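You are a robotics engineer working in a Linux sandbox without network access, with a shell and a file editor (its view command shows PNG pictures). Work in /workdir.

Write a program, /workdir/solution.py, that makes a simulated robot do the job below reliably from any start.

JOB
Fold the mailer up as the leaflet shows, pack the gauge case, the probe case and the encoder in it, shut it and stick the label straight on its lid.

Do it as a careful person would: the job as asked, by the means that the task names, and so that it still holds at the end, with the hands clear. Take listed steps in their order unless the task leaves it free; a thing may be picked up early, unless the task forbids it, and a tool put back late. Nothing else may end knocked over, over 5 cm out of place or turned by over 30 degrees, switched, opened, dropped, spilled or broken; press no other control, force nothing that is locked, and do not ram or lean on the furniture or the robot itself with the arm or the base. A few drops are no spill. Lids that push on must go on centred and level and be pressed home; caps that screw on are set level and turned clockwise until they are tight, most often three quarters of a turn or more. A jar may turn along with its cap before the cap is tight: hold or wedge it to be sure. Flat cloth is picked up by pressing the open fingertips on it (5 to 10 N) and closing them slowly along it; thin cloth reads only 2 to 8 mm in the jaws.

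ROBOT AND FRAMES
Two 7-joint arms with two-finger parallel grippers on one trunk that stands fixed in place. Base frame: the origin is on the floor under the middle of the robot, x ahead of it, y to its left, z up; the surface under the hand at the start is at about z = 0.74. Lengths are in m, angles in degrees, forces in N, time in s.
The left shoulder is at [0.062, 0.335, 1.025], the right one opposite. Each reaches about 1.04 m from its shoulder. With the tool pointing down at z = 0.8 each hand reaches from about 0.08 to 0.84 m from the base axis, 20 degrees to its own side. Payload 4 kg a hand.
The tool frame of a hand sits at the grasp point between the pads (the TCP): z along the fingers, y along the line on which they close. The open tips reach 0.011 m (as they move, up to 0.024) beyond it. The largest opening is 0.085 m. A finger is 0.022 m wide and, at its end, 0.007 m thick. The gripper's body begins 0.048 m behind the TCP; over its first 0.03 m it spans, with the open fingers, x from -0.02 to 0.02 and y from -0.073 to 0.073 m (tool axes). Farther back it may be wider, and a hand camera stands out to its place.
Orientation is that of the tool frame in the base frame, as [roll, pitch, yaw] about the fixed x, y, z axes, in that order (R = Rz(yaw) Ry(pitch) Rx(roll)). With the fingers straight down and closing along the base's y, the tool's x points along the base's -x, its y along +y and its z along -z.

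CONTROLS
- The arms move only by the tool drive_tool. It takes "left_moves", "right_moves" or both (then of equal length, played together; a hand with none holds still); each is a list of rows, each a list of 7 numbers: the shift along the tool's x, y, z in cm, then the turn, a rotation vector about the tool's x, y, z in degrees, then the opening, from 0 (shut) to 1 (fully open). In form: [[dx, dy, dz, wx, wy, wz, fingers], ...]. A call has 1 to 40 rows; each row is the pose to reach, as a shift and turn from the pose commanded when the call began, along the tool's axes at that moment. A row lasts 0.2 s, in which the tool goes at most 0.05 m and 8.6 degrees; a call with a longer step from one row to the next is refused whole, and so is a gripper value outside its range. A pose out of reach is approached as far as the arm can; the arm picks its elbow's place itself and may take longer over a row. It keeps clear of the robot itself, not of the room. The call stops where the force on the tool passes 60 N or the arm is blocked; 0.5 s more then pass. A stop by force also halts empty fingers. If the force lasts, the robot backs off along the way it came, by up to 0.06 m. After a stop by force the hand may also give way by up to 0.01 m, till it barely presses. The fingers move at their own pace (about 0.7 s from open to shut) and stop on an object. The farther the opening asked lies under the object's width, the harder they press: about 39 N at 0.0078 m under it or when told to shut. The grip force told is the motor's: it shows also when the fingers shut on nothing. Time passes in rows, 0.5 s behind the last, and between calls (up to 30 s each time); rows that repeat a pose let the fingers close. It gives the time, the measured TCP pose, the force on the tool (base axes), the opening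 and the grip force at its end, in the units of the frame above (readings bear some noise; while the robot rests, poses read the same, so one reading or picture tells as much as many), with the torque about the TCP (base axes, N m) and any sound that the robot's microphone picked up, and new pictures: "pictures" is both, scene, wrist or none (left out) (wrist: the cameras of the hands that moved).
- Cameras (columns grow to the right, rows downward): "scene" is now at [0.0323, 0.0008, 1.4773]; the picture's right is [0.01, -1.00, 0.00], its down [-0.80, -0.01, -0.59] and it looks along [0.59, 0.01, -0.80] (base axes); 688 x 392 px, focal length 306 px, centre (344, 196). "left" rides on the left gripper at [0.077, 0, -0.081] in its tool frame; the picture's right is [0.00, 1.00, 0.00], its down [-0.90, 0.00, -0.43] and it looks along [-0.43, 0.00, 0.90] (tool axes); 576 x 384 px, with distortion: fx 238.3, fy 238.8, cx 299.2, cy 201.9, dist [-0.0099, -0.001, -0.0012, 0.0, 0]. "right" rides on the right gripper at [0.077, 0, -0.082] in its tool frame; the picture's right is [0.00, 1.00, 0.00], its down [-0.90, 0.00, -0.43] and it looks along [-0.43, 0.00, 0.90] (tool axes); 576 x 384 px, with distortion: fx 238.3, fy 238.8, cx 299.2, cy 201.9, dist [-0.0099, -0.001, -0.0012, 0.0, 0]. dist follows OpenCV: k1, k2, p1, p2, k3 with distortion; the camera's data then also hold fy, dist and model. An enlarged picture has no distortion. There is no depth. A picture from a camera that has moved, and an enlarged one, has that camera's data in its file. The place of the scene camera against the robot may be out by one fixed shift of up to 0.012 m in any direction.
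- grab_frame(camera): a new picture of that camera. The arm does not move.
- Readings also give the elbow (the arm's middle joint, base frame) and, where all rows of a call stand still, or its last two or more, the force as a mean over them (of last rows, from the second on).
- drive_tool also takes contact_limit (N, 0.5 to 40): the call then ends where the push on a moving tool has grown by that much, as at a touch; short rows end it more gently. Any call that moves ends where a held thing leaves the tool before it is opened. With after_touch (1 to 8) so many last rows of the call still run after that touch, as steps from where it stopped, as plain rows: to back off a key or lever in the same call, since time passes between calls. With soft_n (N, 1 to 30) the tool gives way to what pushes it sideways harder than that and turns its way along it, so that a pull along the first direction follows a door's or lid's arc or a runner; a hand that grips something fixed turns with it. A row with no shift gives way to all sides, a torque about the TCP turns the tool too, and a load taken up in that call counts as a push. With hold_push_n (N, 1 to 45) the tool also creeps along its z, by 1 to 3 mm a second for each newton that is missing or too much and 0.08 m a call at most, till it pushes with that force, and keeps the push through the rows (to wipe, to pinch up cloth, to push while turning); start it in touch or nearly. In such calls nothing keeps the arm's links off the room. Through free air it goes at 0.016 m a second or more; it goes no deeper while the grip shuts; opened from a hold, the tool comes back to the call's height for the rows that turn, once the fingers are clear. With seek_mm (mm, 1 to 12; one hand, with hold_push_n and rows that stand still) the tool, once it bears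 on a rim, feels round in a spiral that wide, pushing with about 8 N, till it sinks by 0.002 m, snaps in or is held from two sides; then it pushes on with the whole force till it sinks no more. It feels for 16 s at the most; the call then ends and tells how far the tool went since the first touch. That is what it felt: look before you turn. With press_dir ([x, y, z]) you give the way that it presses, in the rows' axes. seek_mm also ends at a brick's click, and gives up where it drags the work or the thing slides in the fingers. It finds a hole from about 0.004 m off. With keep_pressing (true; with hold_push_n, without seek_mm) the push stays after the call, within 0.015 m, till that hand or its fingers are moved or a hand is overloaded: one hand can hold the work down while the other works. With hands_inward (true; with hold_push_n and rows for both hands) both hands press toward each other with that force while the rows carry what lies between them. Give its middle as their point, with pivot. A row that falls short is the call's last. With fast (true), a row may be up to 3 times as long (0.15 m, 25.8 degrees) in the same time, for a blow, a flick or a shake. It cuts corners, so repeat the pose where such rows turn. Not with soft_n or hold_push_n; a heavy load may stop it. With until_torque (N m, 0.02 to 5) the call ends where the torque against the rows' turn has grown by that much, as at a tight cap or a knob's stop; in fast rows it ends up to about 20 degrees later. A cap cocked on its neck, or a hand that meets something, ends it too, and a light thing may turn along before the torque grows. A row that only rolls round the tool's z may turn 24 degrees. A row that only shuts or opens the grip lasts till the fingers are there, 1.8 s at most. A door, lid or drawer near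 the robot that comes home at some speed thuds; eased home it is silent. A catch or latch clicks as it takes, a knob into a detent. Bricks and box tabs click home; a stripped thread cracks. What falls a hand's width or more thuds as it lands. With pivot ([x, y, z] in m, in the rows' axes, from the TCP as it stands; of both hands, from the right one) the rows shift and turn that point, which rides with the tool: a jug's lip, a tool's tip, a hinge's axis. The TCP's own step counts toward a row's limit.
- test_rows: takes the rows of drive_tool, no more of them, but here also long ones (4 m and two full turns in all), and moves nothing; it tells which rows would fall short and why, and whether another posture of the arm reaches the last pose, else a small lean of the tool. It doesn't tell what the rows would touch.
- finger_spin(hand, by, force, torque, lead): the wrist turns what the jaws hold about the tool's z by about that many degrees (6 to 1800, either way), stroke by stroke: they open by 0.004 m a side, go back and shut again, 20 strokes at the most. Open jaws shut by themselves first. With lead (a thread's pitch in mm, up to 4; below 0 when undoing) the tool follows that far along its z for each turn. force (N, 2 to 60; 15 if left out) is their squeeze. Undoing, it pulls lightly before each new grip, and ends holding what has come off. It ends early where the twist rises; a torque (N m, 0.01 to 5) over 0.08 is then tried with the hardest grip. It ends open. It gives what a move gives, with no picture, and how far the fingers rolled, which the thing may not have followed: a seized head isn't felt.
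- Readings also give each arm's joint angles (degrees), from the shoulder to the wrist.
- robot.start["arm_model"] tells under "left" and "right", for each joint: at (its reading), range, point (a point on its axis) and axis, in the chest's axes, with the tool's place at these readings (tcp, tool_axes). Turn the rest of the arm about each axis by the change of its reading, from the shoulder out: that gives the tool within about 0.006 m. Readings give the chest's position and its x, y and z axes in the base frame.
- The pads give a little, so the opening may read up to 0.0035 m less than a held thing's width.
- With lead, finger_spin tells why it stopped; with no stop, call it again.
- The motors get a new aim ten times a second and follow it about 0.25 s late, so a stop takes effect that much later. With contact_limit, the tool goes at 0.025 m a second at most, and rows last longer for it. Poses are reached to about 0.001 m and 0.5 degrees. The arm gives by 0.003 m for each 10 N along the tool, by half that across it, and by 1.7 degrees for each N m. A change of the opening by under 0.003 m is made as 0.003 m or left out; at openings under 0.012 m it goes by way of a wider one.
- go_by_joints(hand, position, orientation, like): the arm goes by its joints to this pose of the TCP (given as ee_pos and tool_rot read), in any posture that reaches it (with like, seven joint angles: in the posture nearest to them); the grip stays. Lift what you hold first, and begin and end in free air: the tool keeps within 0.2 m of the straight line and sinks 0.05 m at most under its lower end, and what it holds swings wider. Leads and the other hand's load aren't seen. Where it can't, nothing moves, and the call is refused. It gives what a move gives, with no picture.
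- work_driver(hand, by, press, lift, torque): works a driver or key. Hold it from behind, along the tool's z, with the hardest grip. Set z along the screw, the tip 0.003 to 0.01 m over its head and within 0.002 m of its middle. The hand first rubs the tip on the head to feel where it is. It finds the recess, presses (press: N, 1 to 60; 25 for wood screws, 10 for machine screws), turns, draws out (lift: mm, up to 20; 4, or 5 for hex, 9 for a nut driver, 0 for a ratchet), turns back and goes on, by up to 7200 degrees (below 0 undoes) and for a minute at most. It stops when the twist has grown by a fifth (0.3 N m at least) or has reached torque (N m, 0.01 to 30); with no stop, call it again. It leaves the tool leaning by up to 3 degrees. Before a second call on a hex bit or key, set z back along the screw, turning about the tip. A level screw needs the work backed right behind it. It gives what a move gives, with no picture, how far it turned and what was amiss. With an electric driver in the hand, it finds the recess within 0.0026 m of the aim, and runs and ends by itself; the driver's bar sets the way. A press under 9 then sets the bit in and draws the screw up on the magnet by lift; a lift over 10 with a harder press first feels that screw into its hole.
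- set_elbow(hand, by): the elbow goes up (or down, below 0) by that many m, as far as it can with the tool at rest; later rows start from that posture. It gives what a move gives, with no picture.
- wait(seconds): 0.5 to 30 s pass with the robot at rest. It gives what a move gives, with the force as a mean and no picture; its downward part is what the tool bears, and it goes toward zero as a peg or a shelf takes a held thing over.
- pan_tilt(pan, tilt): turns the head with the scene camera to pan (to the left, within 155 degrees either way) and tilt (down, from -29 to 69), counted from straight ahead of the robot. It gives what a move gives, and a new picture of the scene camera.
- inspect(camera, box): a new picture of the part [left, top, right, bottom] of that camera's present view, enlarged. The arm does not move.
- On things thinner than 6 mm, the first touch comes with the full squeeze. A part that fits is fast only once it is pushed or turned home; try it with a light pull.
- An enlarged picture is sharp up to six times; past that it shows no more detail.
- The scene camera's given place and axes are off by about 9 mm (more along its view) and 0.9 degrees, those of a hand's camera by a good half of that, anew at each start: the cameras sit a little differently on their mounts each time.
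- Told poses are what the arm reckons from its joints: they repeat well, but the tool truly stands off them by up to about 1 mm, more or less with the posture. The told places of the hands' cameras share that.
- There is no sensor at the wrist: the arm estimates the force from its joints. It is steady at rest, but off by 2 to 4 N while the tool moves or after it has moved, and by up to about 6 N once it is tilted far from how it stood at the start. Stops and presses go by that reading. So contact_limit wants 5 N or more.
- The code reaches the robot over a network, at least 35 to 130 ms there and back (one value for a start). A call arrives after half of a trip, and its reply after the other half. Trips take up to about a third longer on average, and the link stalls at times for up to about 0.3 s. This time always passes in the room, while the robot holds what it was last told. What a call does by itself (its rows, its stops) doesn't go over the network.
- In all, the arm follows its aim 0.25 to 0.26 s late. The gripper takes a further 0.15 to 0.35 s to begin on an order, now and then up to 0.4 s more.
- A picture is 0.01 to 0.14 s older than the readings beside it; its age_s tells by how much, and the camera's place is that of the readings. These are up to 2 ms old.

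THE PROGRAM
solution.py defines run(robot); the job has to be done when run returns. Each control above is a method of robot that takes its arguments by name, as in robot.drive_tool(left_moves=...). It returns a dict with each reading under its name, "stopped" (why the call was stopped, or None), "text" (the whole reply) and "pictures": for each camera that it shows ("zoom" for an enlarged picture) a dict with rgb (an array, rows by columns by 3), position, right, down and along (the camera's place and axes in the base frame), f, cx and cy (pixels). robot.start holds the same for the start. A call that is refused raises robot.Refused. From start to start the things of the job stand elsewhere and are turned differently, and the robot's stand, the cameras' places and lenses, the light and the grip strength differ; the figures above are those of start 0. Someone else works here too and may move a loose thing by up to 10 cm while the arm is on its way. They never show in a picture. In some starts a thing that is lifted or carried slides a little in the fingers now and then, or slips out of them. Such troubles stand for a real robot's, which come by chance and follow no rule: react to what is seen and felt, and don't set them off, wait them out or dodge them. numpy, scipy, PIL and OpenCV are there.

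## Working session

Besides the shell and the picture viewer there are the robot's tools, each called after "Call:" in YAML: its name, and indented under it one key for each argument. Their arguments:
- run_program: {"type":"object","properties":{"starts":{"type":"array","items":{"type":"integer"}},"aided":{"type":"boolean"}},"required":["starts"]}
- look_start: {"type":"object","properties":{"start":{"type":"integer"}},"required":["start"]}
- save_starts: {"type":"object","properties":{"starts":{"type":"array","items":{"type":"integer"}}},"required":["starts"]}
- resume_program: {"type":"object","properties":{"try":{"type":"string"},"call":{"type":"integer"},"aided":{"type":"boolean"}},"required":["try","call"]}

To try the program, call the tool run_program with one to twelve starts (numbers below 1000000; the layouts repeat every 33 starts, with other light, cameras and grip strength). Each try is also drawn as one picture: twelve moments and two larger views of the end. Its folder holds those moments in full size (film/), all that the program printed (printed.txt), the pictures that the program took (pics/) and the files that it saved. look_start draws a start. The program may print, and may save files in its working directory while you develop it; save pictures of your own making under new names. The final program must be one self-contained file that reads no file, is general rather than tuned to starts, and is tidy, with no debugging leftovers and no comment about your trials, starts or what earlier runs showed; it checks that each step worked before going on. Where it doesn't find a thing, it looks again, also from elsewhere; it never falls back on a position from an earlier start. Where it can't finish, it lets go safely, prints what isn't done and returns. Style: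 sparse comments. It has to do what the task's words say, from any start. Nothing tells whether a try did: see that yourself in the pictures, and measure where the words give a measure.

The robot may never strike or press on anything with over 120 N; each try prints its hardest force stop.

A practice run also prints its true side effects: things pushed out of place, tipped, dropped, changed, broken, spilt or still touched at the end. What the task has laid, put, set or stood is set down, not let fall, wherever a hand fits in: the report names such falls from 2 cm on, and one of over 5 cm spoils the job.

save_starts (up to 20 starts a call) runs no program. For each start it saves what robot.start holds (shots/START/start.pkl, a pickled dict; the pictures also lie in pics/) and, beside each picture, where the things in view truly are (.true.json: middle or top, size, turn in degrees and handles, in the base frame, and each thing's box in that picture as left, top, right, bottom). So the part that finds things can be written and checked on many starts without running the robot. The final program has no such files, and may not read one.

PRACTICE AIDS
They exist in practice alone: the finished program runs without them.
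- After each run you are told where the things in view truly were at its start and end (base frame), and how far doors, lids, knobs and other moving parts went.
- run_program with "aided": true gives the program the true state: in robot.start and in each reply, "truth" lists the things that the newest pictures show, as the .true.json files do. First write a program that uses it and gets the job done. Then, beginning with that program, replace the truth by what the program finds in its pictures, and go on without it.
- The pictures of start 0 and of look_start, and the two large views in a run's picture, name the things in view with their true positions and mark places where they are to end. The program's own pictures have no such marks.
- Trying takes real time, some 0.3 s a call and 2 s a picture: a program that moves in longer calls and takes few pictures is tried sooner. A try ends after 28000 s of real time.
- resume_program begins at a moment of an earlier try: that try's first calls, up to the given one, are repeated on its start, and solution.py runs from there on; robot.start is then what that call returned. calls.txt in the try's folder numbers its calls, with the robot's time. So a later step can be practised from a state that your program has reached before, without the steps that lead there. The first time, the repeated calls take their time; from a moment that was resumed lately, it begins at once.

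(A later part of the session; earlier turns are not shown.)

```bash
cd /workdir/src; cat c_model.py c_view.py
```

```text
class Panel:
    """A flap of the mailer: a point on its crease, and unit vectors outward, along the crease and to its inner face."""

    def __init__(self, origin, out, side, normal):
        self.origin, self.out, self.side, self.normal = origin, out, side, normal

    def at(self, out, side=0.0, normal=0.0):
        return self.origin + out * self.out + side * self.side + normal * self.normal

    def next(self, length, fold):
        return Panel(self.at(length), self.out * cos(fold) + self.normal * sin(fold), self.side,
                     self.normal * cos(fold) - self.out * sin(fold))

    def beside(self, width, fold):
        return Panel(self.origin, self.side, self.out, self.normal).next(width, fold)

    def behind(self, out, side, axes):
        """Where the shut fingertips are when they touch the outer face there."""
        return self.at(out, side, -1.5 - np.abs(self.normal @ axes[:, :2]) @ [11, 7.5])

    def slab(self, shape):
        """The corners of the panel's two faces."""
        shape = np.array(shape, float)
        return np.array([self.at(shape[:, :1], shape[:, 1:], face) for face in (-1.5, 1.5)])


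def wall(end, fold, side=1):
    """The front (-1) or back (1) wall."""
    return Panel(1.5 * Z, end * Y, side * X, Z).next(66.4, fold)


def ear(end, side, wall_fold, fold):
    return wall(end, wall_fold, side).beside(104.9, fold)


def lid(fold, side=1, wall_fold=90):
    return wall(1, wall_fold, side).next(75, fold)


def side_wall(side, fold):
    return Panel(1.5 * Z, side * X, Y, Z).next(108.4, fold)


def mirrored(*half):
    return [*half, *((out, -side) for out, side in half[::-1])]


def rectangle(length, width):
    return mirrored((-length / 2, width / 2), (length / 2, width / 2))


class Solid:
    """Slabs, as the corners of their two faces."""

    def __init__(self, slabs):
        self.corners = np.concatenate(slabs, 1)
        self.rings = np.split(np.arange(self.corners.shape[1]), np.cumsum([slab.shape[1] for slab in slabs])[:-1])
        self.following = np.concatenate([np.roll(ring, -1) for ring in self.rings])

    def outlines(self):
        return [self.corners[1, ring] for ring in self.rings]

    def points(self):
        """Points spread over the slabs."""
        rims = [np.linspace(outline, np.roll(outline, -1, 0), 12).reshape(-1, 3) for outline in self.outlines()]
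        return np.vstack([np.linspace(rim, rim.mean(0), 5).reshape(-1, 3) for rim in rims])


def prism(outline, bottom, top):
    return Solid([np.array([[(*corner, z) for corner in outline] for z in (bottom, top)])])


def block(length, width, bottom, top):
    return prism(rectangle(length, width), bottom, top)


def mailer(folds):
    """The mailer's panels, for the angles of its creases in degrees; 'rocked' lifts it about the back wall's crease."""
    folds = defaultdict(float, folds)
    top = lid(folds['lid'], 1, folds['back'])
    slabs = [Panel(1.5 * Z, Y, X, Z).slab(rectangle(132.8, 216.8)),
             wall(-1, folds['front']).slab([(63.5, 0), *mirrored((67, -8), (74.7, -11.5), (74.7, -104.9), (0, -104.9))]),
             wall(1, folds['back']).slab(mirrored((0, 104.9), (75, 104.9))),
             top.slab(mirrored((0, 97), (129.8, 97))),
             top.next(129.8, folds['tuck']).slab(mirrored((0, 92.2), (48, 92.2), (62.5, 86), (68.2, 72)))]
    for side, name in HAND.items():
        outer = side_wall(side, folds[name + ' outer'])
        ridge = outer.next(75, folds[name + ' ridge'])
        slabs += [outer.slab(mirrored((0, 67.5), (75, 67.5))),
                  ridge.slab(mirrored((0, 63.6), (6.7, 63.6))),
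                  ridge.next(6.7, folds[name + ' inner']).slab(mirrored((0, 63.6), (72.2, 60.6))),
                  lid(folds['lid'], side, folds['back']).beside(97, folds[name + ' wing']).slab(
                      [(0, 1.5), (21.2, 8.4), (31.5, 15.5), (49.6, 34.4), (65, 56.6), (65, 100), (0, 122)])]
        slabs += [ear(end, side, folds[place], folds[f'{name} {place} ear']).slab(
            [(0, 2), (56, 2), (61.2, 7), (61.2, 56.2), (37.5, 69.7), (0, 73)]) for end, place in ENDS.items()]
    solid, crease = Solid(slabs), wall(1, 0).origin
    solid.corners = (solid.corners - crease) @ turn(X, folds['rocked']) + crease
    return solid


class Frame:
    """A place and heading on the table, with its own axes in millimetres."""

    def __init__(self, x, y, yaw):
        self.origin, self.yaw, self.axes = np.array([x, y, TABLE]), yaw, turn(Z, yaw)

    def point(self, local):
        local = np.asarray(local, float)
        return self.origin + local @ self.axes.T[:local.shape[-1]] / 1000

    def local(self, point):
        return 1000 * (np.asarray(point) - self.origin) @ self.axes

    def tip(self, local, axes, gap=0.0):
        """The tool pose that has the point between the fingertips there."""
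        return self.point(local - tip_reach(gap) * axes[:, 2]), self.axes @ axes, gap / 85

    def toward(self, other, part):
        return Frame(*(self.origin + part * (other.origin - self.origin))[:2], self.yaw + part * wrap(other.yaw - self.yaw))

    def moved(self, x, y, yaw):
        return Frame(*self.point((x, y))[:2], self.yaw + yaw)

    def near(self, other, millimetres, degrees, period=360):
        return np.linalg.norm(self.local(other.origin)) < millimetres and abs(wrap(other.yaw - self.yaw, period)) < degrees


class Thing:
    """One of the three things to pack: its colour and size, and its place and tilt in the mailer."""

    HEIGHT = 17.0

    def __init__(self, name, colour, length, width, corner, slot, tilt):
        self.name, self.colour, self.slot, self.tilt = name, colour, slot, tilt
        self.length, self.width, self.corner = length, width, corner

    def solid(self, bottom=0):
        """The shape that it shows, with its rounded edges."""
        x, y, cut = self.length / 2 - 1, self.width / 2 - 0.6, self.corner
        return prism(mirrored((-x, y - cut), (cut - x, y), (x - cut, y), (x, y - cut)), bottom, bottom + self.HEIGHT - 1.3)

    def outline(self, place, margin=0):
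        return place.point(rectangle(self.length + 2 * margin, self.width + 2 * margin))


THINGS = (Thing('gauge case', 'brown', 90, 50, 1.5, slot=-58, tilt=20),
          Thing('probe case', 'blue', 100, 36, 1.5, slot=66, tilt=-20),
          Thing('encoder', 'black', 60, 40, 5, slot=7, tilt=0))
BLANK = mailer({})
LABEL = block(100, 100, 75, 75)


class View:
    """A picture, balanced so that the table reads 1 in each colour, in broad shadows too, and the camera that took it."""

    def __init__(self, picture, error):
        self.position, self.error = np.array(picture['position']), error
        self.axes = np.column_stack([picture[axis] for axis in ('right', 'down', 'along')])
        self.focal, self.centre = picture['f'], np.array([picture['cx'], picture['cy']])
        rgb = cv2.GaussianBlur(picture['rgb'].astype(np.float32), (0, 0), 0.8)
        self.shape, light = rgb.shape[:2], rgb.mean(2)
        bright = rgb[light > 0.65 * np.percentile(light, 90)]
        grey = bright[np.argsort(bright[:, 0] - bright[:, 2])[len(bright) // 10:len(bright) * 4 // 10]]
        rgb /= np.median(grey, 0)
        self.light = rgb.mean(2)
        rgb /= np.clip(cv2.blur(cv2.morphologyEx(self.light, cv2.MORPH_CLOSE, np.ones((71, 71))), (9, 9)), 0.4, 1)[..., None]
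        light, warm = rgb.mean(2), rgb[..., 0] - rgb[..., 2]
        card = min(0.11, 0.48 * np.median(np.append(warm[warm > 0.08], 0.2)))
        self.colour = {'brown': warm / card, 'blue': -warm / 0.18, 'black': (1 - light - 2 * np.abs(warm)) / 0.42,
                       'dark': (1 - self.light) / 0.35, 'white': self.light / 0.75, 'plain': 2 - warm / card}
        self.saturation = warm / np.maximum(light, 0.05)

    def pose(self, error=None):
        error = self.error if error is None else error
        return self.position + self.axes @ error[:3] / 1000, self.axes @ Rotation.from_rotvec(error[3:], degrees=True).as_matrix()

    def project(self, points, error=None):
        position, axes = self.pose(error)
        seen = (points - position) @ axes
        return self.focal * seen[..., :2] / seen[..., 2:] + self.centre

    def on_level(self, pixels, height):
        """The points that these pixels show at a height over the table, in mm."""
        position, axes = self.pose()
        rays = (pixels - self.centre) / self.focal @ axes.T[:2] + axes[:, 2]
        return position + rays * (TABLE + height / 1000 - position[2]) / rays[..., 2:]

    def patches(self, mask, height, least, most):
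        """The convex hulls of a mask's patches whose area at that height lies between these numbers of cm2."""
        mask = cv2.morphologyEx(mask.astype(np.uint8), cv2.MORPH_CLOSE, np.ones((3, 3)))
        hulls = [cv2.convexHull(contour)[:, 0] for contour in cv2.findContours(mask, cv2.RETR_EXTERNAL, cv2.CHAIN_APPROX_SIMPLE)[0]]
        for hull in hulls:
            moments = cv2.moments(self.on_level(hull, height)[:, :2].astype(np.float32))
            if least < 1e4 * moments['m00'] < most:
                yield hull, np.array([moments['m10'], moments['m01']]) / moments['m00']

    def filled(self, polygons):
        mask = np.zeros(self.shape, np.uint8)
        for polygon in polygons:
            cv2.fillPoly(mask, [np.round(16 * polygon).astype(np.int32)], 1, shift=4)
        return mask

    def silhouette(self, solid, pixels):
        sides = np.stack([*pixels, *pixels[::-1, solid.following]], 1)
        return self.filled([*sides, *(face[ring] for face in pixels for ring in solid.rings)])

    def covered(self, solid, place):
        return self.silhouette(solid, self.project(place.point(solid.corners))) > 0

    def evidence(self, solid, place):
        """How much the picture speaks for card in this shape."""
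        return np.where(self.colour['brown'] > 1, 1, -0.5)[self.covered(solid, place)].sum()


def sample(image, pixels, outside=np.nan):
    flat = pixels.reshape(-1, pixels.shape[-2], 2).astype(np.float32)
    return cv2.remap(image, flat, None, cv2.INTER_LINEAR, borderValue=outside).reshape(pixels.shape[:-1])


class Outline:
    """Points along a solid's silhouette in a picture, and their outward normals."""

    def __init__(self, view, solid, pixels, spacing=5):
        run = (pixels[:, solid.following] - pixels).mean(0)
        length = np.linalg.norm(run, axis=1)
        counts = (np.minimum(length, 1000) // spacing).astype(int)
        start = np.tile(np.repeat(np.arange(len(counts)), counts), 2)
        part = np.tile(np.concatenate([(np.arange(count) + 0.5) / count for count in counts if count]), 2)[:, None]
        normal = run[start, ::-1] * [1, -1] / (length[start] * np.repeat([1, -1], len(start) // 2))[:, None]
        points = pixels[:, start] * (1 - part) + pixels[:, solid.following[start]] * part
        face = (points * normal).sum(2).argmax(0)
        beyond = points[face, np.arange(len(face)), None] + normal[:, None] * np.array([[2], [5]])
        keep = sample(view.silhouette(solid, pixels).astype(np.float32), beyond).max(1) < 0.3
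        self.face, self.start, self.end = face[keep], start[keep], solid.following[start[keep]]
        self.part, self.normal = part[keep], normal[keep]

    def along(self, corners):
        return corners[self.face, self.start] * (1 - self.part) + corners[self.face, self.end] * self.part

    def offsets(self, pixels, colour, reach):
        """How far outward of each point the colour ends, or nan where it doesn't within reach."""
        steps = np.arange(-reach - 2, reach + 2.1, 0.25)
        profile = sample(colour, self.along(pixels)[:, None] + steps[:, None] * self.normal[:, None])
        inside, outside = profile[:, :-16], profile[:, 16:]
        drop = np.nan_to_num(profile[:, 4:-12] - profile[:, 12:-4]) * ((inside > 0.9) & (outside < 0.9) & (inside - outside > 0.4))
        best = drop.argmax(1)
        return np.where((best > 0) & (best < drop.shape[1] - 1), steps[8 + best], np.nan)


def match(view, mask, solid, places, span):
    """Of these places, shifted by up to span mm, the one where the solid's outline lies nearest to the mask's."""
    border = cv2.morphologyEx(mask.astype(np.uint8), cv2.MORPH_GRADIENT, np.ones((3, 3)))
    distance = cv2.distanceTransform(1 - border, cv2.DIST_L2, 3)
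    shifts = np.array([(x, y, 0) for x in np.linspace(-span, span, 17) for y in np.linspace(-span, span, 17)]) / 1000
    found = []
    for place in places:
        corners = place.point(solid.corners)
        points = Outline(view, solid, view.project(corners)).along(corners)
        if len(points):
            points = points[::1 + len(points) // 120]
            costs = np.minimum(sample(distance, view.project(points + shifts[:, None]), 8), 8).mean(1)
            costs += np.linalg.norm(shifts, axis=1)
            found.append((costs.min(), Frame(*(place.origin + shifts[costs.argmin()])[:2], place.yaw)))
    return min(found, key=lambda option: option[0])[1] if found else places[0]


def adjust(model, spread, views, colour, start=0):
    """Fit numbers with this spread, which the model turns into a solid and its corners in each view, to the colour's edges.

    Returns them, and the share of the outline that lies on an edge.
    """
    numbers, spread = start + np.zeros(len(spread)), np.array(spread, float)
    for reach in (10, 6, 4, 3, 3):
        solid, pixels = model(numbers)
        nudged = [model(numbers + nudge)[1] for nudge in 0.01 * np.eye(len(spread))]
        slopes, offsets = [], []
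        for number, view in enumerate(views):
            outline = Outline(view, solid, pixels[number])
            offsets.append(outline.offsets(pixels[number], view.colour[colour], reach))
            slopes.append([100 * (outline.along(other[number] - pixels[number]) * outline.normal).sum(1) for other in nudged])
        slopes, offsets = np.hstack(slopes).T, np.hstack(offsets)
        seen, step = np.isfinite(offsets), np.zeros(len(spread))
        slopes, offsets = slopes[seen], offsets[seen]
        for _ in range(8):
            weighted = slopes.T / (4 + 4 * ((slopes @ step - offsets) / (0.25 * reach)) ** 2)
            step = np.linalg.solve(weighted @ slopes + np.diag(spread ** -2), weighted @ offsets - numbers / spread ** 2)
        numbers = numbers + step
    return numbers, (np.abs(slopes @ step - offsets) < 1.5).sum() / max(len(seen), 1)


def settle(view, solid, place, colour):
    """The place fitted to the picture, and the share of the outline that bears it out."""
    numbers, share = adjust(lambda numbers: (solid, [view.project(place.moved(*numbers).point(solid.corners))]), (15, 15, 10), [view], colour)
    return place.moved(*numbers), share
```

```bash
cd /workdir/src; cat c_eyes.py cc_arrange.py
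```

```text
def best_of(options, enough):
    """Of (place, share) pairs, the place that is best borne out, if that is enough."""
    place, share = max(options, key=lambda option: option[1], default=(None, 0))
    SHARES.append(round(float(share), 2))  # dev
    return place if share >= enough else None


def find_blank(view, enough=0.5):
    mask = view.colour['brown'] > 1
    places = [Frame(*middle, yaw).moved(0, -75, 0) for _, middle in view.patches(mask, 0, 700, 3000) for yaw in range(0, 360, 3)]
    return best_of([settle(view, BLANK, match(view, mask, BLANK, places, 56), 'brown')], enough) if places else None


def find_thing(view, thing, allowed):
    options, area = [], thing.length * thing.width / 100
    for hull, middle in view.patches((view.colour[thing.colour] > 1) & allowed, thing.HEIGHT / 2, 0.5 * area, 2.4 * area):
        place = match(view, view.filled([hull]), thing.solid(), [Frame(*middle, yaw) for yaw in range(0, 180, 5)], 12)
        options.append(settle(view, thing.solid(), place, thing.colour))
    return best_of(options, 0.45)


def find_label(view):
    """The label on its feeder: a white square in a dark patch, toward whose middle its top points."""
    options = []
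    for feeder, behind in view.patches((view.colour['dark'] > 1) & (view.colour['brown'] < 0.7), 45, 110, 420):
        for hull, middle in view.patches((view.colour['white'] > 1) & (view.filled([feeder]) > 0), 75, 55, 125):
            yaw = heading(behind - middle) - 90
            place = match(view, view.filled([hull]), LABEL, [Frame(*middle, yaw + turned) for turned in range(-45, 45, 3)], 16)
            options.append(settle(view, LABEL, place, 'white'))
    return best_of(options, 0.45)


def find_edge(view):
    """The x of the table's front edge, where its light top gives way to its dark face."""
    xs, ys = np.arange(0.56, 0.20, -0.002), np.arange(-0.3, 0.35, 0.004)
    light = np.median(sample(view.light, view.project(np.stack(np.broadcast_arrays(xs[:, None], ys, TABLE), -1)), 1), 1)
    drop = light[:-3] - light[3:]
    first = np.flatnonzero(drop > max(0.15, 0.7 * drop.max()))
    return xs[first[0] + 2] if len(first) else None


def follow(view, box, folds, span=24, turns=(0, 2, 4, 7)):
    """The mailer's place near its last one, and the share of its outline that bears it out."""
    loose = [crease for crease, angle in folds.items() if angle % 90]
    place = match(view, view.colour['brown'] > 1, mailer(folds), [box.moved(0, 0, turned) for turned in np.union1d(turns, np.negative(turns))], span)

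    def model(numbers):
        solid = mailer({**folds, **{crease: folds[crease] + more for crease, more in zip(loose, numbers[3:])}})
        return solid, [view.project(place.moved(*numbers[:3]).point(solid.corners))]

    numbers, share = adjust(model, (6, 6, 2, *[5] * len(loose)), [view], 'brown')
    FITTED.clear(); FITTED.update({crease: round(folds[crease] + more) for crease, more in zip(loose, numbers[3:])})  # dev
    return place.moved(*numbers[:3]), share


def area(xs, ys, zs=(0,)):
    return np.array([(x, y, TABLE + z) for z in zs for x, y in zip(np.repeat(xs, 2), (*ys, *ys[::-1]))])


class Eyes:
    """The cameras, and what is known of the mailer: its place (box) and the angles of its creases (folds)."""

    SPREAD = {'scene': [14] * 3 + [1.0] * 3, 'left': [5, 5, 9] + [0.5] * 3, 'right': [5, 5, 9] + [0.5] * 3}

    def __init__(self, rig):
        self.rig = rig
        self.errors = {camera: np.zeros(6) for camera in self.SPREAD}
        self.scene = View(rig.call('pan_tilt', pan=0, tilt=50)['pictures']['scene'], self.errors['scene'])
        self.box, self.folds, self.edge = None, {}, None

    def view(self, camera, region):
        """An enlarged picture that takes in these points."""
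        whole = self.scene if camera == 'scene' else View(self.rig.call('grab_frame', camera=camera)['pictures'][camera], self.errors[camera])
        pixels = np.clip(whole.project(region), 0, whole.shape[::-1]).astype(int)
        reply = self.rig.call('inspect', camera=camera, box=[*pixels.min(0).tolist(), *pixels.max(0).tolist()])
        SAVE(self, camera, reply)  # dev
        return View(reply['pictures']['zoom'], self.errors[camera])

    def hover(self, hand, spot, yaw):
        """Hold a hand's camera over a spot, on the side of it that yaw names."""
        pose = Frame(*spot[:2], yaw).tip((80, 0, 270), lean(0, 0, X), 85)
        self.rig.approach(hand, [self.rig.chain[hand].within_reach(pose)], 1.02)

    def search(self, name, find, region):
        """Look for something with the scene camera, and failing that with a hand's from several places."""
        middle = region.mean(0)
        hand = 'left' if middle[1] > 0 else 'right'
        for shift in (None, None, (0, 0), (-0.1, 0), (0.1, 0)):
            if shift is not None:
                self.hover(hand, np.clip(middle[:2] + shift, -0.3, [0.75, 0.3]), 180)
            found = find(self.view('scene' if shift is None else hand, region))
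            if shift or found is None:
                self.rig.stand_clear()
            if found is not None:
                return found
        raise Failed(f'the {name} was not found')

    def calibrate(self):
        """Find how each camera sits on its mount, from views of the flat blank."""
        for _ in range(3):
            self.blank(0.1)
            region = self.box.point(1.15 * BLANK.corners[1])
            views = [('scene', self.view('scene', region))]
            for side, hand in HAND.items():
                for x, y, yaw in ((-0.03, 0.1, 180), (-0.05, -0.03, 90), (-0.1, 0.1, 0)):
                    self.hover(hand, self.box.point((0, 75))[:2] + (x, -side * y), side * yaw)
                    views.append((hand, self.view(hand, region)))
                self.rig.stand_clear(hand)
            if self.reconcile(views) > 0.7:
                self.edge = self.search('edge of the table', find_edge, area((0.2, 0.56), (-0.3, 0.35)))
                return
        raise Failed('the cameras could not be matched to each other')

    def reconcile(self, views):
        """Fit the cameras' errors so that all views show the blank in one place; returns how well they then do."""
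        found = [(camera, view, find_blank(view, 0.1)) for camera, view in views]
        found = [(camera, view, place) for camera, view, place in found if place]
        if len(found) < len(views) - 1 or found[0][0] != 'scene':
            return 0
        spread = np.array([30, 30, 3, *np.ravel(list(self.SPREAD.values()))])

        def model(numbers):
            errors = dict(zip(self.SPREAD, numbers[3:].reshape(3, 6)))
            corners = self.box.moved(*numbers[:3]).point(BLANK.corners)
            return BLANK, [view.project(corners, errors[camera]) for camera, view, _ in found]

        seen = np.array([view.project(place.point(BLANK.corners)) for _, view, place in found])
        rough = least_squares(lambda numbers: np.append((model(numbers)[1] - seen) / 10, numbers / spread), 0 * spread).x
        numbers, share = adjust(model, spread, [view for _, view, _ in found], 'brown', start=rough)
        for camera, error in zip(self.SPREAD, numbers[3:].reshape(3, 6)):
            self.errors[camera][:] = error
        TRACE(self.rig, 'cal', (round(share, 2), numbers.round(1).tolist()))  # dev
        return share

    def note(self, box, folds):
        self.box, self.folds = box, folds
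        self.rig.obstacles = cKDTree(box.point(mailer(folds).points()))
        CHECK(self)  # dev
        return box

    def blank(self, enough=0.5):
        return self.note(self.search('blank', lambda view: find_blank(view, enough), area((0.25, 0.95), (-0.45, 0.45))), {})

    def label(self):
        return self.search('label', find_label, area((self.edge, self.edge + 0.5), (-0.7, -0.15), (0, 0.08)))

    def label_closely(self):
        rough = self.label()
        self.hover('right', rough.origin, 180)
        return find_label(self.view('right', rough.moved(0, 20, 0).point(block(190, 190, 0, 80).corners.reshape(-1, 3)))) or rough

    def label_at(self, place):
        """Whether the label still lies on its feeder."""
        return find_label(self.view('scene', place.point(block(450, 450, 0, 80).corners.reshape(-1, 3)))) is not None

    def things(self, things):
        region, places = area((self.edge + 0.005, self.edge + 0.56), (-0.05, 0.65)), {}

        def find(view):
            taken = cv2.dilate(view.covered(mailer(self.folds), self.box).astype(np.uint8), np.ones((7, 7)))
            for thing in things:
                places[thing] = places.get(thing) or find_thing(view, thing, view.filled([view.project(region)]) > taken)
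            return places if all(places.values()) else None

        return self.search(' or '.join(thing.name for thing in things), find, region)

    def carried(self, thing, place, height):
        """The place of a thing that the left hand carries at about this place and height, if its outline shows."""
        view = self.view('left', place.point(block(thing.length + 100, thing.width + 120, 0, height).corners[1]))
        return best_of([settle(view, thing.solid(height), place, thing.colour)], 0.32)

    def contents(self):
        """How many cm2 inside the open mailer show something other than card."""
        view, inside = self.view('scene', self.box.point(mailer(self.folds).corners[1] * 1.3)), block(200, 124, 0, 17)
        relative = view.saturation / np.median(view.saturation[view.covered(mailer(self.folds), self.box)])
        return 280 * (np.abs(relative - 1) > 0.6)[view.covered(inside, self.box)].mean()

    def lid_angle(self):
        """How far the lid is down, seen from the side by the left hand."""
        self.rig.approach('left', [self.box.tip((-107, 0, 208), lean(-35, 0, -X))], 0.98)
        view = self.view('left', self.box.point(block(330, 230, 0, 160).corners.reshape(-1, 3)))
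        box, _ = follow(view, self.box, self.folds)
        SHARES.append((round(_, 2), off(self.box, box), [int(view.evidence(mailer({**self.folds, 'lid': angle}), box)) for angle in (90, 82, 70, 50)]))  # dev
        return max((90, 82, 70, 50), key=lambda angle: view.evidence(mailer({**self.folds, 'lid': angle}), box))

    def label_on_lid(self, place, slope=0):
        """The place of the label, seen by the left hand; with a slope, only its far edge lies on the lid."""
        self.rig.approach('left', [place.tip((0, 20, 175), lean(-22, 0, -X))], 0.95)
        length = 200 / 3 if slope else 100
        solid = Solid([Panel(np.array([0, 50, 76.0]), turn(X, -slope) @ -Y, X, 0 * Z).slab(mirrored((0, 50), (length, 50)))])
        view = self.view('left', place.point(block(260, 260, 76, 76).corners[1]))
        found = match(view, view.colour['plain'] > 1, solid, [place.moved(0, 0, turned) for turned in range(-16, 17, 4)], 16)
        return best_of([settle(view, solid, found, 'plain')], 0.35)

    def track(self, expected=()):
        """Find the mailer again; returns whether its creases look as expected rather than as they were."""
        after = {**self.folds, **dict(expected)}
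        corners = np.vstack([mailer(folds).corners[1] for folds in (self.folds, after)])
        for margin, span, turns in ((35, 24, (0, 2, 4, 7)), (130, 120, range(0, 61, 3))):
            view = self.view('scene', self.box.point(np.vstack([corners + margin * (X + Y), corners - margin * (X + Y)])))
            box, share = follow(view, self.box, after, span, turns)
            worked = view.evidence(mailer(after), box) > view.evidence(mailer(self.folds), box) - 200
            SHARES.append((round(share, 2), int(view.evidence(mailer(after), box) - view.evidence(mailer(self.folds), box))))  # dev
            if not worked:
                box, share = follow(view, self.box, self.folds, span, turns)
            if share > 0.33:
                self.note(box, after if worked else self.folds)
                return worked
        raise Failed('the mailer was lost from sight')
SHARES = []; FITTED = {}  # dev


class Arranger:
    """Slides things out of the way, and the flat blank to where both hands can work on it."""

    CELL, CORNER, SHAPE = 0.005, np.array([0.25, -0.60]), (140, 260)
    ROOM_LEFT = [(0, -150), (-315, -150), (-315, 50), (-270, 80), (-270, 600), (0, 600)]
    ROOM_RIGHT = [(0, -110), (360, -110), (360, 65), (325, 65), (325, 160), (200, 160), (200, 280), (0, 280)]
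    FEEDER = [(-60, -50), (60, -50), (60, 92), (-60, 92)]

    def __init__(self, rig, eyes):
        self.rig, self.eyes = rig, eyes
        self.cells = self.CORNER + self.CELL * np.moveaxis(np.indices(self.SHAPE), 0, -1)

    def cover(self, outlines):
        mask = np.zeros(self.SHAPE, np.uint8)
        for outline in outlines:
            cv2.fillPoly(mask, [np.round((outline[:, :2] - self.CORNER)[:, ::-1] / self.CELL).astype(np.int32)], 1)
        return mask

    def barred(self, outlines, thing, place, margin):
        """Where the thing's middle cannot be without coming this near to the outlines."""
        shape = thing.outline(Frame(*self.cells[20, 20], place.yaw), margin)
        return cv2.dilate(self.cover(outlines), self.cover([shape])[:41, :41]) > 0

    def workplace(self, label):
        """The blank's place: clear of the feeder, with its front wall over the table's edge."""
        feeder = self.cover([label.point(self.FEEDER)])
        shoulder = self.rig.chain['right'].shoulder

        def drawback(place):
            x, y, _ = place.origin
            return ((self.cover([place.point(self.ROOM_RIGHT)]) & feeder).sum() / 500 + abs(x - 0.49) + abs(y - 0.035)
                    + 20 * max(0, np.hypot(x - shoulder[0], y - shoulder[1]) - 0.584))

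        return min((Frame(self.eyes.edge + x, y, -90) for x in np.linspace(0.055, 0.12, 14) for y in np.linspace(0.01, 0.08, 15)), key=drawback)

    def way_out(self, thing, places, solid, needed, farthest=0.82, apart=12):
        """The cost and the course of a slide to a place that is within easy reach and outside the needed room."""
        place = places[thing]
        others = [other.outline(places[other]) for other in places if other is not thing]
        x, y = self.cells[..., 0], self.cells[..., 1]
        leftmost = max(0.415, *(spot.origin[1] for spot in places.values()))
        off = (x < self.eyes.edge + 0.045) | (x > max(self.eyes.edge + 0.46, place.origin[0] + 0.01)) | (y > leftmost + 0.005)
        price = 1.0 + 10 * self.barred(solid + others, thing, place, 14) + 300 * (self.barred(solid + others, thing, place, 2) | off)
        taken = self.barred(solid + needed, thing, place, 10) | self.barred(others, thing, place, apart) | off
        cost = np.where(taken | (x > farthest) | (y < 0.1), 1e5, 30 * self.barred(others, thing, place, 35) + 300 * np.maximum(x - 0.66, 0))
        cross = cv2.getStructuringElement(cv2.MORPH_CROSS, (3, 3))
        for _ in range(120):
            cost = np.minimum(cost, np.minimum(cv2.erode(cost, cross) + price, cv2.erode(cost, None) + 1.41 * price))
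        course = [tuple(np.round((place.origin[:2] - self.CORNER) / self.CELL).astype(int))]
        while True:
            row, column = course[-1]
            lowest = min(((row + i, column + j) for i in (0, -1, 1) for j in (0, -1, 1)), key=lambda cell: cost[cell])
            if lowest == course[-1]:
                return cost[course[0]], [place.origin[:2], *(self.cells[cell] for cell in course[:0:-3][::-1])]
            course.append(lowest)

    def slide(self, course):
        """Move a thing along the table with a fingertip on its top."""
        rig, chain = self.rig, self.rig.chain['left']
        yaw = heading(course[0] - chain.shoulder[:2]) - 90
        camera = X if max(course[0][1], course[-1][1]) > 0.33 else -X
        for tilt in (10, -10, 25, 35, 45):
            path = [Frame(*spot, yaw).tip((0, 0, Thing.HEIGHT + 4 * abs(sin(tilt))), lean(0, -tilt, camera)) for spot in course]
            above = shifted(path[0], -0.05 * path[0][1][:, 2])
            if chain.best([above, *path])[0] < 2:
                break
        rig.approach('left', [above, *path], 0.88)
        rig.go('left', path[0], step=0.015)
        depth = rig.press('left', 9, 0.007)
        rig.go('left', *(shifted(pose, depth) for pose in path), dwell=1)
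        rig.go('left', shifted(path[-1], 0.004 * Z), chain.within_reach(shifted(path[-1], 0.06 * Z)), step=0.015)

    def clear(self, box, goal):
        """Slide one thing out of the way of the blank and the hands; returns whether it did."""
        places = self.eyes.things(THINGS)
        solid = [box.point(panel) for panel in BLANK.outlines()]
        swept = [box.toward(goal, part).point(panel) for panel in BLANK.outlines() for part in np.linspace(0, 1, 13)]
        needed = [goal.point(self.ROOM_LEFT), *swept]
        room = self.cover(needed)
        ways = [self.way_out(thing, places, solid, needed) for thing in THINGS if (room & self.cover([thing.outline(places[thing], 2)])).any()]
        TRACE(self.rig, 'left', [(round(c), np.round(w[0], 3).tolist(), np.round(w[-1], 3).tolist()) for c, w in ways])  # dev
        for most in (500, 2500):
            courses = [course for cost, course in ways if cost < most]
            if courses:
                self.slide(max(courses, key=lambda course: course[-1][1]))
                return True
        return False

    def drag(self, box, goal):
        """Slide the blank toward its goal under a fingertip of each hand."""
        rig, swing = self.rig, wrap(goal.yaw - box.yaw)
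        part = 1 / np.ceil(abs(swing) / 62 + 1e-6)
        far = max(np.linalg.norm(box.local(goal.origin)), 2.5 * abs(swing))
        way = [box.toward(goal, t) for t in np.linspace(0, part * (1.1 + 3 / far), 9)]
        pairs = [((-140, 0), (140, 0)), ((0, 200), (0, -30))]
        spots = max(pairs + [pair[::-1] for pair in pairs], key=lambda pair: unit(np.subtract(*way[4].point(pair)))[1])
        paths = {hand: [Frame(*step.point(spot)[:2], wrap(step.yaw - way[4].yaw) - 90).tip((0, 0, 4), lean(10 * side, 0, Y))
                        for step in way] for (side, hand), spot in zip(HAND.items(), spots)}
        for hand, path in paths.items():
            rig.approach(hand, [shifted(path[0], 0.04 * Z), *path], 0.88)
        rig.move({hand: path[:1] for hand, path in paths.items()}, step=0.015)
        depth = {hand: rig.press(hand, 11, 0.010) for hand in paths}
        rig.move({hand: [shifted(pose, depth[hand]) for pose in path] for hand, path in paths.items()}, step=0.015, swing=4, dwell=1)
        rig.move({hand: [shifted(path[-1], lift * Z) for lift in (0.004, 0.05)] for hand, path in paths.items()}, step=0.012)

    def prepare(self):
        goal = self.workplace(self.eyes.label())
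        for _ in range(14):
            self.rig.stand_clear()
            box = self.eyes.blank()
            if self.clear(box, goal):
                continue
            if box.near(goal, 7, 2):
                return
            self.drag(box, goal)
        raise Failed('the blank could not be brought into place')
```

```bash
cd /workdir/src; cat f_pack.py e_label.py g_run.py dev.py
```

```text
class Packer:
    """Puts the things into the mailer with the left hand."""

    LEAN, LOW = 15, 28
    ROOM = [(0, -150), (-215, -150), (-215, 600), (0, 600)]

    def __init__(self, rig, eyes, arranger):
        self.rig, self.eyes, self.arranger = rig, eyes, arranger

    @property
    def box(self):
        return self.eyes.box

    @property
    def gate(self):
        """The place beside the mailer from which things are lifted into it."""
        return self.box.moved(-255, 0, 0)

    def holding(self, frame, gap, at=(0, 0, 0), turned=np.eye(3)):
        """The pose that holds a thing which lies along the frame's Y, with the middle of its underside here."""
        return frame.tip(at + turned @ (0, 0, 7), turned @ lean(0, -self.LEAN, -Y), gap)

    def gripping(self, thing, *where):
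        return shifted(self.holding(where[0], thing.width, *where[1:]), grip=(thing.width - 8) / 85)

    def grasp(self, thing, frame):
        return [self.holding(frame, thing.width + 28, at) for at in ((0, -12, 45), (0, 0, 0))]

    def carry(self, thing, frame):
        """The way, low over the table, to the gate."""
        twist = wrap(frame.yaw - self.gate.yaw - 70) + 70
        frames = [Frame(*frame.toward(self.gate, t).origin[:2], frame.yaw - t * twist) for t in np.linspace(0, 1, 5)]
        return [self.gripping(thing, frame, (0, 0, self.LOW)) for frame in frames]

    def entry(self, thing, ahead=0):
        """The way in under the tuck flap and down to its place, for a thing that lies this far ahead in the jaws."""
        rests = 3.5 + thing.width / 2 * abs(sin(thing.tilt))
        keys = [(-200, -40, 100, 4, 0), (-110, -52, 112, 8, 0), (0, -50, 112, 12, 0), (0, -8, 98, 12, 0), (0, 0, 72, 12, 0),
                (thing.slot * 0.3, 2, 45, 6, 0.6), (thing.slot * 0.9, 3, rests + 14, 0, 1), (thing.slot, 3, rests, 0, 1)]
        return [self.gripping(thing, self.box, (x, y - ahead, z), turn(Y, tilt * thing.tilt) @ turn(X, pitch)) for x, y, z, pitch, tilt in keys]

    def choose_end(self, thing, places):
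        """The frame in which to take a thing, or None if it has to be slid to a better place first."""
        place, cover, chain = places[thing], self.arranger.cover, self.rig.chain['left']
        others = cover([other.outline(places[other]) for other in places if other is not thing])
        if ((cover([place.point(rectangle(40, thing.width + 60))]) & others).any()
                or (cover([thing.outline(place)]) & cover([self.box.point(self.ROOM)])).any()):
            return None
        frames = [Frame(*place.origin[:2], place.yaw + turned) for turned in (-90, 90)]
        frames = [frame for frame in frames if frame.point((0, -135))[1] < max(0.47, place.origin[1] + 0.05)]
        costs = [chain.best([*self.grasp(thing, frame), *self.carry(thing, frame), *self.entry(thing)])[0] for frame in frames]
        TRACE(self.rig, 'left', np.round(costs, 1))  # dev
        return frames[np.argmin(costs)] if min(costs) < 5 else None

    def held(self, thing):
        return abs(self.rig.gap('left') - thing.width) < 4

    def take(self, thing, frame):
        """Bring a thing to the gate; returns how far ahead it lies in the jaws, or None if it isn't held well."""
        rig, (above, around), way = self.rig, self.grasp(thing, frame), self.carry(thing, frame)
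        rig.approach('left', [above, around, *way, *self.entry(thing)], 0.90)
        if not rig.go('left', around, step=0.015, contact_limit=14):
            rig.go('left', self.gripping(thing, frame), dwell=4)
            TRACE(rig, 'left', f"gap {rig.gap('left')}")  # dev
            if self.held(thing):
                rig.go('left', *way, step=0.02)
            if self.held(thing):
                expected = self.gate.moved(0, 0, 90)
                seen = self.eyes.carried(thing, expected, self.LOW) or expected
                print('  carried', rig.gap('left'), off(self.gate, seen), SHARES[-1:], inframe(self.gate, thing.name))  # dev
                if expected.near(seen, 12, 8):
                    return self.gate.local(seen.origin)[1]
                rig.go('left', self.gripping(thing, self.gate), step=0.01, contact_limit=8)
        rig.grip('left', min(1.0, max(thing.width + 28, rig.gap('left') + 10) / 85), 3)
        return None

    def stow(self, thing, ahead):
        rig, way, loose = self.rig, self.entry(thing, ahead), (thing.width + 7) / 85
        rig.go('left', *way[:-2], step=0.025)
        rig.go('left', *way[-2:], step=0.012, contact_limit=14)
        print('   stow', np.round(rig.force('left')), tipnow(rig, self.box, 'left'), rig.gap('left'))  # dev
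        rig.grip('left', loose, 3)
        rig.go('left', shifted(way[-2], 0.004 * Z, loose), step=0.008)
        rig.go('left', *(shifted(pose, grip=loose) for pose in way[-3::-1]), step=0.025)

    def pack(self):
        self.rig.stand_clear()
        for number, thing in enumerate(THINGS):
            self.eyes.track()
            before = self.eyes.contents()
            for _ in range(7):
                places = self.eyes.things(THINGS[number:])
                print('  thing', tof(thing.name) and off(tof(thing.name), places[thing], 180), places[thing].origin[:2].round(3))  # dev
                frame = self.choose_end(thing, places)
                if frame is None:
                    self.arranger.slide(self.arranger.way_out(thing, places, [], [self.box.point(self.ROOM)], 0.62, 35)[1])
                elif (ahead := self.take(thing, frame)) is not None:
                    self.stow(thing, ahead)
                self.rig.stand_clear('left')
                if self.eyes.contents() > before + 9:
                    print('  packed', round(before), round(self.eyes.contents()), inframe(self.box, thing.name))  # dev
                    break
            else:
                raise Failed(f'the {thing.name} could not be packed')
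        self.eyes.track()


class Labeller:
    """Peels the label off its feeder by the front right corner and sticks it on the lid."""

    THIRD = 100 / 3
    ON_FEEDER, ON_LID = 75 * Z, 76 * Z

    def __init__(self, rig, eyes):
        self.rig, self.eyes = rig, eyes
        self.skew, self.camera, self.laying_bend = 0, 1, 45

    @property
    def goal(self):
        """The label's place on the lid, as the leaflet shows it."""
        return self.eyes.box.moved(20, 0, 0)

    def pinch(self, frame, middle, bend, roll=0, gap=0.0, back=0, clear=0):
        """The pose that holds the corner bent up, its fold line placed as for a label with this middle."""
        along = np.array([-sin(self.skew), cos(self.skew), 0])
        tip = np.array([5.5 + 11 * cos(self.skew), -10.5 - 11 * sin(self.skew), gap / 2 - clear]) - back * along
        R = turn(Y, -roll) @ turn(X, -bend)
        return frame.tip(middle + (X - Y) * self.THIRD / 2 + R @ tip, R @ aim(along, self.camera * np.cross(along, Z)), gap)

    def peeling(self, label, bend):
        wide = min(85, 9 + (23 * sin(bend) + 6) / cos(bend))

        def scoop(risen, **options):
            lag = np.array([0, cos(bend) - cos(risen), sin(risen) - sin(bend)]) * self.THIRD
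            return self.pinch(label, self.ON_FEEDER + lag, bend, gap=wide, **options)

        entry = [scoop(0, back=60, clear=7), scoop(0, clear=7)]
        take = [*(scoop(risen) for risen in np.linspace(0, bend, 6)),
                *(self.pinch(label, self.ON_FEEDER, bend, gap=gap) for gap in np.arange(0, wide - 4, 8)[::-1])]
        peel = [self.pinch(label, self.ON_FEEDER + (0, y, z), bend, roll) for y, z, roll in
                ((0, 1, 10), (0, 3, 20), (1, 12, 20), (5, 30, 15), (5, 60, 5), (0, 110, 0))]
        return entry, take, peel

    def sink(self, place, slope, above=0, **options):
        """The pose in which the label slopes down to the lid, with its far edge where it is to stay."""
        middle = self.ON_LID + 2 * self.THIRD * np.array([0, 1 - cos(slope), sin(slope)]) + above * Z
        return self.pinch(place, middle, self.laying_bend, **options)

    def laying(self):
        return [self.sink(self.goal, 45, 30), self.sink(self.goal, 45), self.sink(self.goal, 0)]

    def transfer(self, lifted):
        chain = self.rig.chain['right']
        return [lifted, *(chain.within_reach(shifted(pose, (0.97 - pose[0][2]) * Z)) for pose in (lifted, self.sink(self.goal, 45)))]

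    def choose_grip(self, label):
        """Settle how to hold the corner; returns its bend and the way on to the lid, if one posture serves for both."""
        chain, options = self.rig.chain['right'], []
        for self.skew, self.camera in ((0, 1), (0, -1), (30, 1), (30, -1)):
            for self.laying_bend in (45, 52, 60):
                laying = chain.best(self.laying())[0]
                if laying < 1.5:
                    break
            for bend in (45, 58, 70):
                entry, take, peel = self.peeling(label, bend)
                taking, onward = [*entry, take[-1], peel[1], peel[-1]], self.transfer(peel[-1]) + self.laying()
                awkward, grip = (bend - 45) / 15 + self.skew / 30, (self.skew, self.camera, self.laying_bend)
                options += [(chain.best(taking + onward)[0] + awkward, grip, bend, onward),
                            (max(chain.best(taking)[0], laying) + awkward + 3, grip, bend, [])]
        cost, (self.skew, self.camera, self.laying_bend), bend, onward = min(options, key=lambda option: option[0])
        TRACE(self.rig, 'right', (round(cost, 1), self.skew, self.camera, bend, self.laying_bend, len(onward)))  # dev
        return bend, onward

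    def peel(self, label):
        rig = self.rig
        bend, onward = self.choose_grip(label)
        entry, take, peel = self.peeling(label, bend)
        rig.approach('right', entry + take + peel + onward, 0.92)
        if rig.go('right', entry[1], step=0.015, contact_limit=14):
            return rig.go('right', entry[0])
        lab(rig, 'in', label)  # dev
        rig.go('right', *take[:6], step=0.005)
        rig.go('right', *take[6:], dwell=4)
        lab(rig, 'shut', label)  # dev
        rig.go('right', *peel, step=0.008, swing=4)
        lab(rig, 'peeled', label)  # dev

    def take(self):
        """Peel the label and bring it over the lid, till the feeder is seen to be bare."""
        for _ in range(4):
            label = self.eyes.label_closely()
            print('label', tof('label') and off(tof('label'), label))  # dev
            self.peel(label)
            self.rig.approach('right', self.laying(), 0.97)
            if not self.eyes.label_at(label):
                return
            print('RETRY label')  # dev
            self.rig.stand_clear('right')
        raise Failed('the label could not be peeled off')

    def lay(self):
        """Lower the label onto the lid and true it up; returns the place that the hand works to."""
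        rig, goal, place = self.rig, self.goal, self.goal
        rig.go('right', self.sink(place, 45, 5), *(self.sink(place, slope) for slope in (45, 36, 27, 18)), step=0.006)
        for _ in range(4):
            seen = self.eyes.label_on_lid(goal, 18)
            print('  sloping', seen and off(goal, seen), SHARES[-1:], inframe(goal, 'label'))  # dev
            if seen is None:
                raise Failed('the label was lost on the way')
            if seen.near(goal, 2.5, 1):
                break
            place = goal.moved(*seen.local(place.origin)[:2], wrap(place.yaw - seen.yaw))
            rig.go('right', self.sink(place, 18), step=0.003, swing=2)
        rig.go('right', self.sink(place, 9), self.sink(place, 1), step=0.006)
        return place

    def rub_down(self, spots):
        rig, axes = self.rig, lean(-22, 0, -X)
        for x, y in spots:
            touch = self.goal.tip(self.ON_LID + (self.THIRD * x + 10, self.THIRD * y, 4), axes)
            rig.go('left', shifted(rig.aimed['left'], 0.018 * Z), shifted(touch, 0.012 * Z), touch, step=0.012)
            rig.press('left', 10, 0.014)

    def stick(self):
        rig, place = self.rig, self.lay()
        lab(rig, 'laid', self.goal)  # dev
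        self.rub_down([(0, 1), (-1, 1), (-1, 0), (-1, -1), (0, 0)])
        rig.go('right', *(self.sink(place, 1, gap=gap) for gap in (6, 12, 18)), dwell=3)
        rig.go('right', self.sink(place, 1, gap=18, back=35), step=0.005)
        rig.go('right', shifted(self.sink(place, 1, gap=18, back=60), place.axes @ (0.15, 0, 0.06)))
        self.rub_down([(1, 1), (1, 0), (0, -1), (1, -1)])
        rig.go('left', shifted(rig.aimed['left'], 0.02 * Z), step=0.008)
        rig.stand_clear()
        self.eyes.track()
        seen = self.eyes.label_on_lid(self.goal)
        print('  stuck', seen and off(self.goal, seen), SHARES[-1:], inframe(box_from_truth(LAST['r']) or self.goal, 'label'))  # dev
        rig.stand_clear()
        if seen is None or not seen.near(self.goal, 15, 5):
            raise Failed('the label does not lie straight in its place')


def let_go(rig):
    """Set down whatever is held, and take the hands away."""
    for hand in HAND.values():
        rig.ease(hand)
        if rig.gap(hand) > 20 and rig.state[hand + '_grip_force'] > 10:
            rig.go(hand, shifted(rig.aimed[hand], (TABLE + 0.02 - rig.aimed[hand][0][2]) * Z), step=0.01, contact_limit=8)
        rig.grip(hand, min(1.0, (rig.gap(hand) + 15) / 85), 4)
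        rig.go(hand, shifted(rig.aimed[hand], -0.1 * rig.aimed[hand][1][:, 2]), step=0.01, contact_limit=15)
    rig.stand_clear()


def run(robot):
    rig = Rig(robot)
    eyes = Eyes(rig)
    arranger, folder, labeller = Arranger(rig, eyes), Folder(rig, eyes), Labeller(rig, eyes)
    steps = [('lay the blank ready', (rig.get_ready, eyes.calibrate, arranger.prepare)),
             ('fold the mailer', (folder.fold_tray, folder.fold_lid)),
             ('pack the three things', (Packer(rig, eyes, arranger).pack,)),
             ('shut the lid', (folder.shut,)),
             ('stick the label on', (labeller.take, labeller.stick))]
    for number, (_, parts) in enumerate(steps):
        try:
            for part in parts:
                part()
        except (Failed, robot.Refused) as trouble:
            FAILED(rig, eyes, trouble)  # dev
            print(f'Stopped: {trouble}. Not done: {", ".join(name for name, _ in steps[number:])}.')
            with suppress(Failed, robot.Refused):
                let_go(rig)
            return
    print('The mailer is folded, packed, shut and labelled.')
def TRACE(rig, hand, what, pose=None):
    print('   >', hand[0], what.replace('the commanded pose','|').split('; |')[0].replace('the force on the tool changed by as much as was asked','CONTACT') if isinstance(what,str) else what, '' if pose is None else (np.round(1000*(rig.measured(hand)[0]-pose[0])).tolist(), np.round(rig.force(hand)).tolist()))
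def truth(r): return {t['name']:t for t in r.get('truth',[])}
def project0(pic,P):
    d=np.asarray(P,float)-pic['position']; z=d@pic['along']
    return np.stack([pic['cx']+pic['f']*(d@pic['right'])/z, pic['cy']+pic['f']*(d@pic['down'])/z],-1)
def box_from_truth(r, old=None):
    T=truth(r)
    if 'mailer' not in T: return old
    m=T['mailer']; a=m['yaw']
    P={'mailer front wall':(0,-66.4),'mailer back wall':(0,66.4),'mailer left outer wall':(-108.4,0),'mailer right outer wall':(108.4,0)}
    for n,s in (('left',-1),('right',1)):
        o=T.get(f'mailer {n} outer wall')
        if o and abs(o['now'])<3: P[f'mailer {n} wall top']=(s*183.4,0); P[f'mailer {n} inner wall']=(s*190.1,0)
    P={k:v for k,v in P.items() if k in T}
    A=np.array(list(P.values())+[(0,0)])/1000; Q=np.array([T[k]['pivot'][:2] for k in P]+[m['centre'][:2]])
    fit=least_squares(lambda v:np.r_[(A@turn(Z,v[2])[:2,:2].T+v[:2]-Q).ravel(),(v[2]-a)*.001],[*m['centre'][:2],a]).x
    return Frame(*fit)
def look(rig,tag='',cam='scene',r=None):
    r=r or rig.robot.grab_frame(camera=cam); T=truth(r); m=T.get('mailer',{})
    A={n[7:]:t['now'] for n,t in T.items() if 'now' in t}
    F=' '.join(h[0].upper()+str(np.round(rig.force(h)).astype(int).tolist()).replace(' ','') for h in HAND.values() if np.linalg.norm(rig.force(h))>3.5)
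    print(' ',tag,f"t{rig.state['time']:.0f}",F,*((m['centre'][:2],m['yaw'],m['tilt'] or '') if m else ()),' '.join(f"{''.join(w[0] for w in k.split()) if k!='lid' else k}={v:.0f}" for k,v in sorted(A.items()) if abs(v)>1.5 and not ((k.endswith('ear') and 83<v<92.5) or ('wall' in k and 87.5<v<92.5)))); return r
def qs(rig): print('   q',*[f"{h[0]}{np.round(rig.state[h+'_joint angles']).astype(int).tolist()} ey{rig.state[h+'_elbow'][1]:.2f}" for h in HAND.values()])
SHOTS=[]
def zoom(rig,B,tag='',size=260,c=(0,30,70)):
    r=look(rig,tag); pic=r['pictures']['scene']; u,v=project0(pic,B.point(c)); w=size*pic['f']/900
    z=rig.robot.inspect(camera='scene',box=[int(u-w),int(v-w*.57),int(u+w),int(v+w*.57)])['pictures']['zoom']['rgb'].copy()
    cv2.putText(z,str(tag),(5,22),0,0.7,(255,0,0),2); SHOTS.append(z)
    n=len(SHOTS); im=np.zeros((392*((n+2)//3),688*3,3),np.uint8)
    for i,t in enumerate(SHOTS): im[392*(i//3):392*(i//3)+t.shape[0],688*(i%3):688*(i%3)+t.shape[1]]=t[:392,:688]
    cv2.imwrite('shots.png',cv2.resize(im,None,fx=.7,fy=.7,interpolation=cv2.INTER_AREA)[...,::-1]); return r
def tipnow(rig,B,h): p,R=rig.measured(h); return B.local(p+R[:,2]*tip_reach(rig.gap(h))/1000).round(1).tolist()


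def peek(rig,B,cam,c,size,tag=''):
    pic=rig.robot.grab_frame(camera=cam)['pictures'][cam]; P=B.point(c); u,v=project0(pic,P); w=size/1000*pic['f']/((P-pic['position'])@pic['along'])
    H,W=pic['rgb'].shape[:2]; h=w*H/W; u=np.clip(u,w,W-w); v=np.clip(v,h,H-h)
    z=rig.robot.inspect(camera=cam,box=[int(u-w),int(v-h),int(u+w),int(v+h)])['pictures']['zoom']['rgb'].copy()
    cv2.putText(z,str(tag),(5,22),0,0.7,(255,0,0),2); SHOTS.append(z)
    n=len(SHOTS); im=np.zeros((392*((n+2)//3),688*min(n,3),3),np.uint8)
    for i,t in enumerate(SHOTS): im[392*(i//3):392*(i//3)+t.shape[0],688*(i%3):688*(i%3)+t.shape[1]]=t[:392,:688]
    cv2.imwrite('shots.png',cv2.resize(im,None,fx=.7,fy=.7,interpolation=cv2.INTER_AREA)[...,::-1])
def lab(rig,tag,B=None):
    r=rig.robot.grab_frame(camera='scene'); t=truth(r).get('label')
    print(' ',tag,'g',round(rig.gap('right'),1),np.round(rig.force('right')@B.axes).astype(int).tolist(),np.round(tipnow(rig,B,'right')).astype(int).tolist(),t and (B.local(t['centre']).round().astype(int).tolist(),round(t['yaw']-B.yaw),t['tilt'],t['foot_top_z']))
import pickle,sys
DATA=[]; LAST={}
def caller(skip=('view','search','track','note','step','<lambda>','find','blank','SAVE','CHECK','caller')):
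    f=sys._getframe(1)
    while f.f_code.co_name in skip: f=f.f_back
    return f.f_code.co_name
def SAVE(eyes,cam,r):
    T=truth(r); LAST.update(T); LAST['r']=r
    st={k:v for k,v in eyes.rig.state.items() if k not in('pictures','text','truth','arm_model')}
    d=dict(tag=caller(),cam=cam,zoom=r['pictures']['zoom'],truth=T,state=st,errors={k:v.copy() for k,v in eyes.errors.items()},folds=dict(eyes.folds),box=eyes.box and (*eyes.box.origin[:2],eyes.box.yaw),edge=eyes.edge)
    pickle.dump(d,open(f'd{len(DATA):03d}.pkl','wb')); DATA.append(cam)
def off(B,f,per=360): return np.r_[B.local(f.origin)[:2],wrap(f.yaw-B.yaw,per)].round(1).tolist()
def CHECK(eyes):
    B=box_from_truth(LAST['r']); b=eyes.box
    tag=f"{len(DATA)-1} {STEP[0] if caller() in('fold_tray','fold_lid','shut') else caller()} {SHARES[-1:]} "+(f"e{off(B,b)}" if B else f"{b.origin[:2].round(3)} {b.yaw:.1f} "+' '.join(f"{''.join(w[0] for w in k.split())}={v}" for k,v in FITTED.items() if k in('front','back','lid')))
    look(eyes.rig,tag,r=LAST['r']); SHARES.clear()
STEP=['']
def tof(name): t=LAST.get(name); return t and Frame(*t['centre'][:2],t['yaw'])

import builtins,os
def print(*a):
    if os.path.exists('/workdir/dry.py') and 'dry' in sys.modules: return builtins.print(*a)
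    with open('log.txt','a') as f: builtins.print(*a,file=f)
    if a and str(a[0]).startswith(('Stopped','The mailer','RETRY')): builtins.print(*a)
def ang(rig,B,hand,tag):
    T={}
    for c in ('scene',hand): T.update(truth(rig.robot.grab_frame(camera=c)))
    print(tag,tipnow(rig,B,hand),rig.gap(hand),np.round(rig.force(hand)).tolist(),[T.get(f'mailer {hand} {k}',{}).get('now') for k in('outer wall','wall top','inner wall')])

def inframe(B,name):
    t=LAST.get(name); return t and (B.local(t['centre']).round(1).tolist(),round(wrap(t['yaw']-B.yaw,180),1),t['tilt'])
def FAILED(rig,eyes,e):
    import traceback; print('FAILED',[f.name for f in traceback.extract_tb(e.__traceback__)]); qs(rig)
    if eyes.box: zoom(rig,eyes.box,'failed',260)
```

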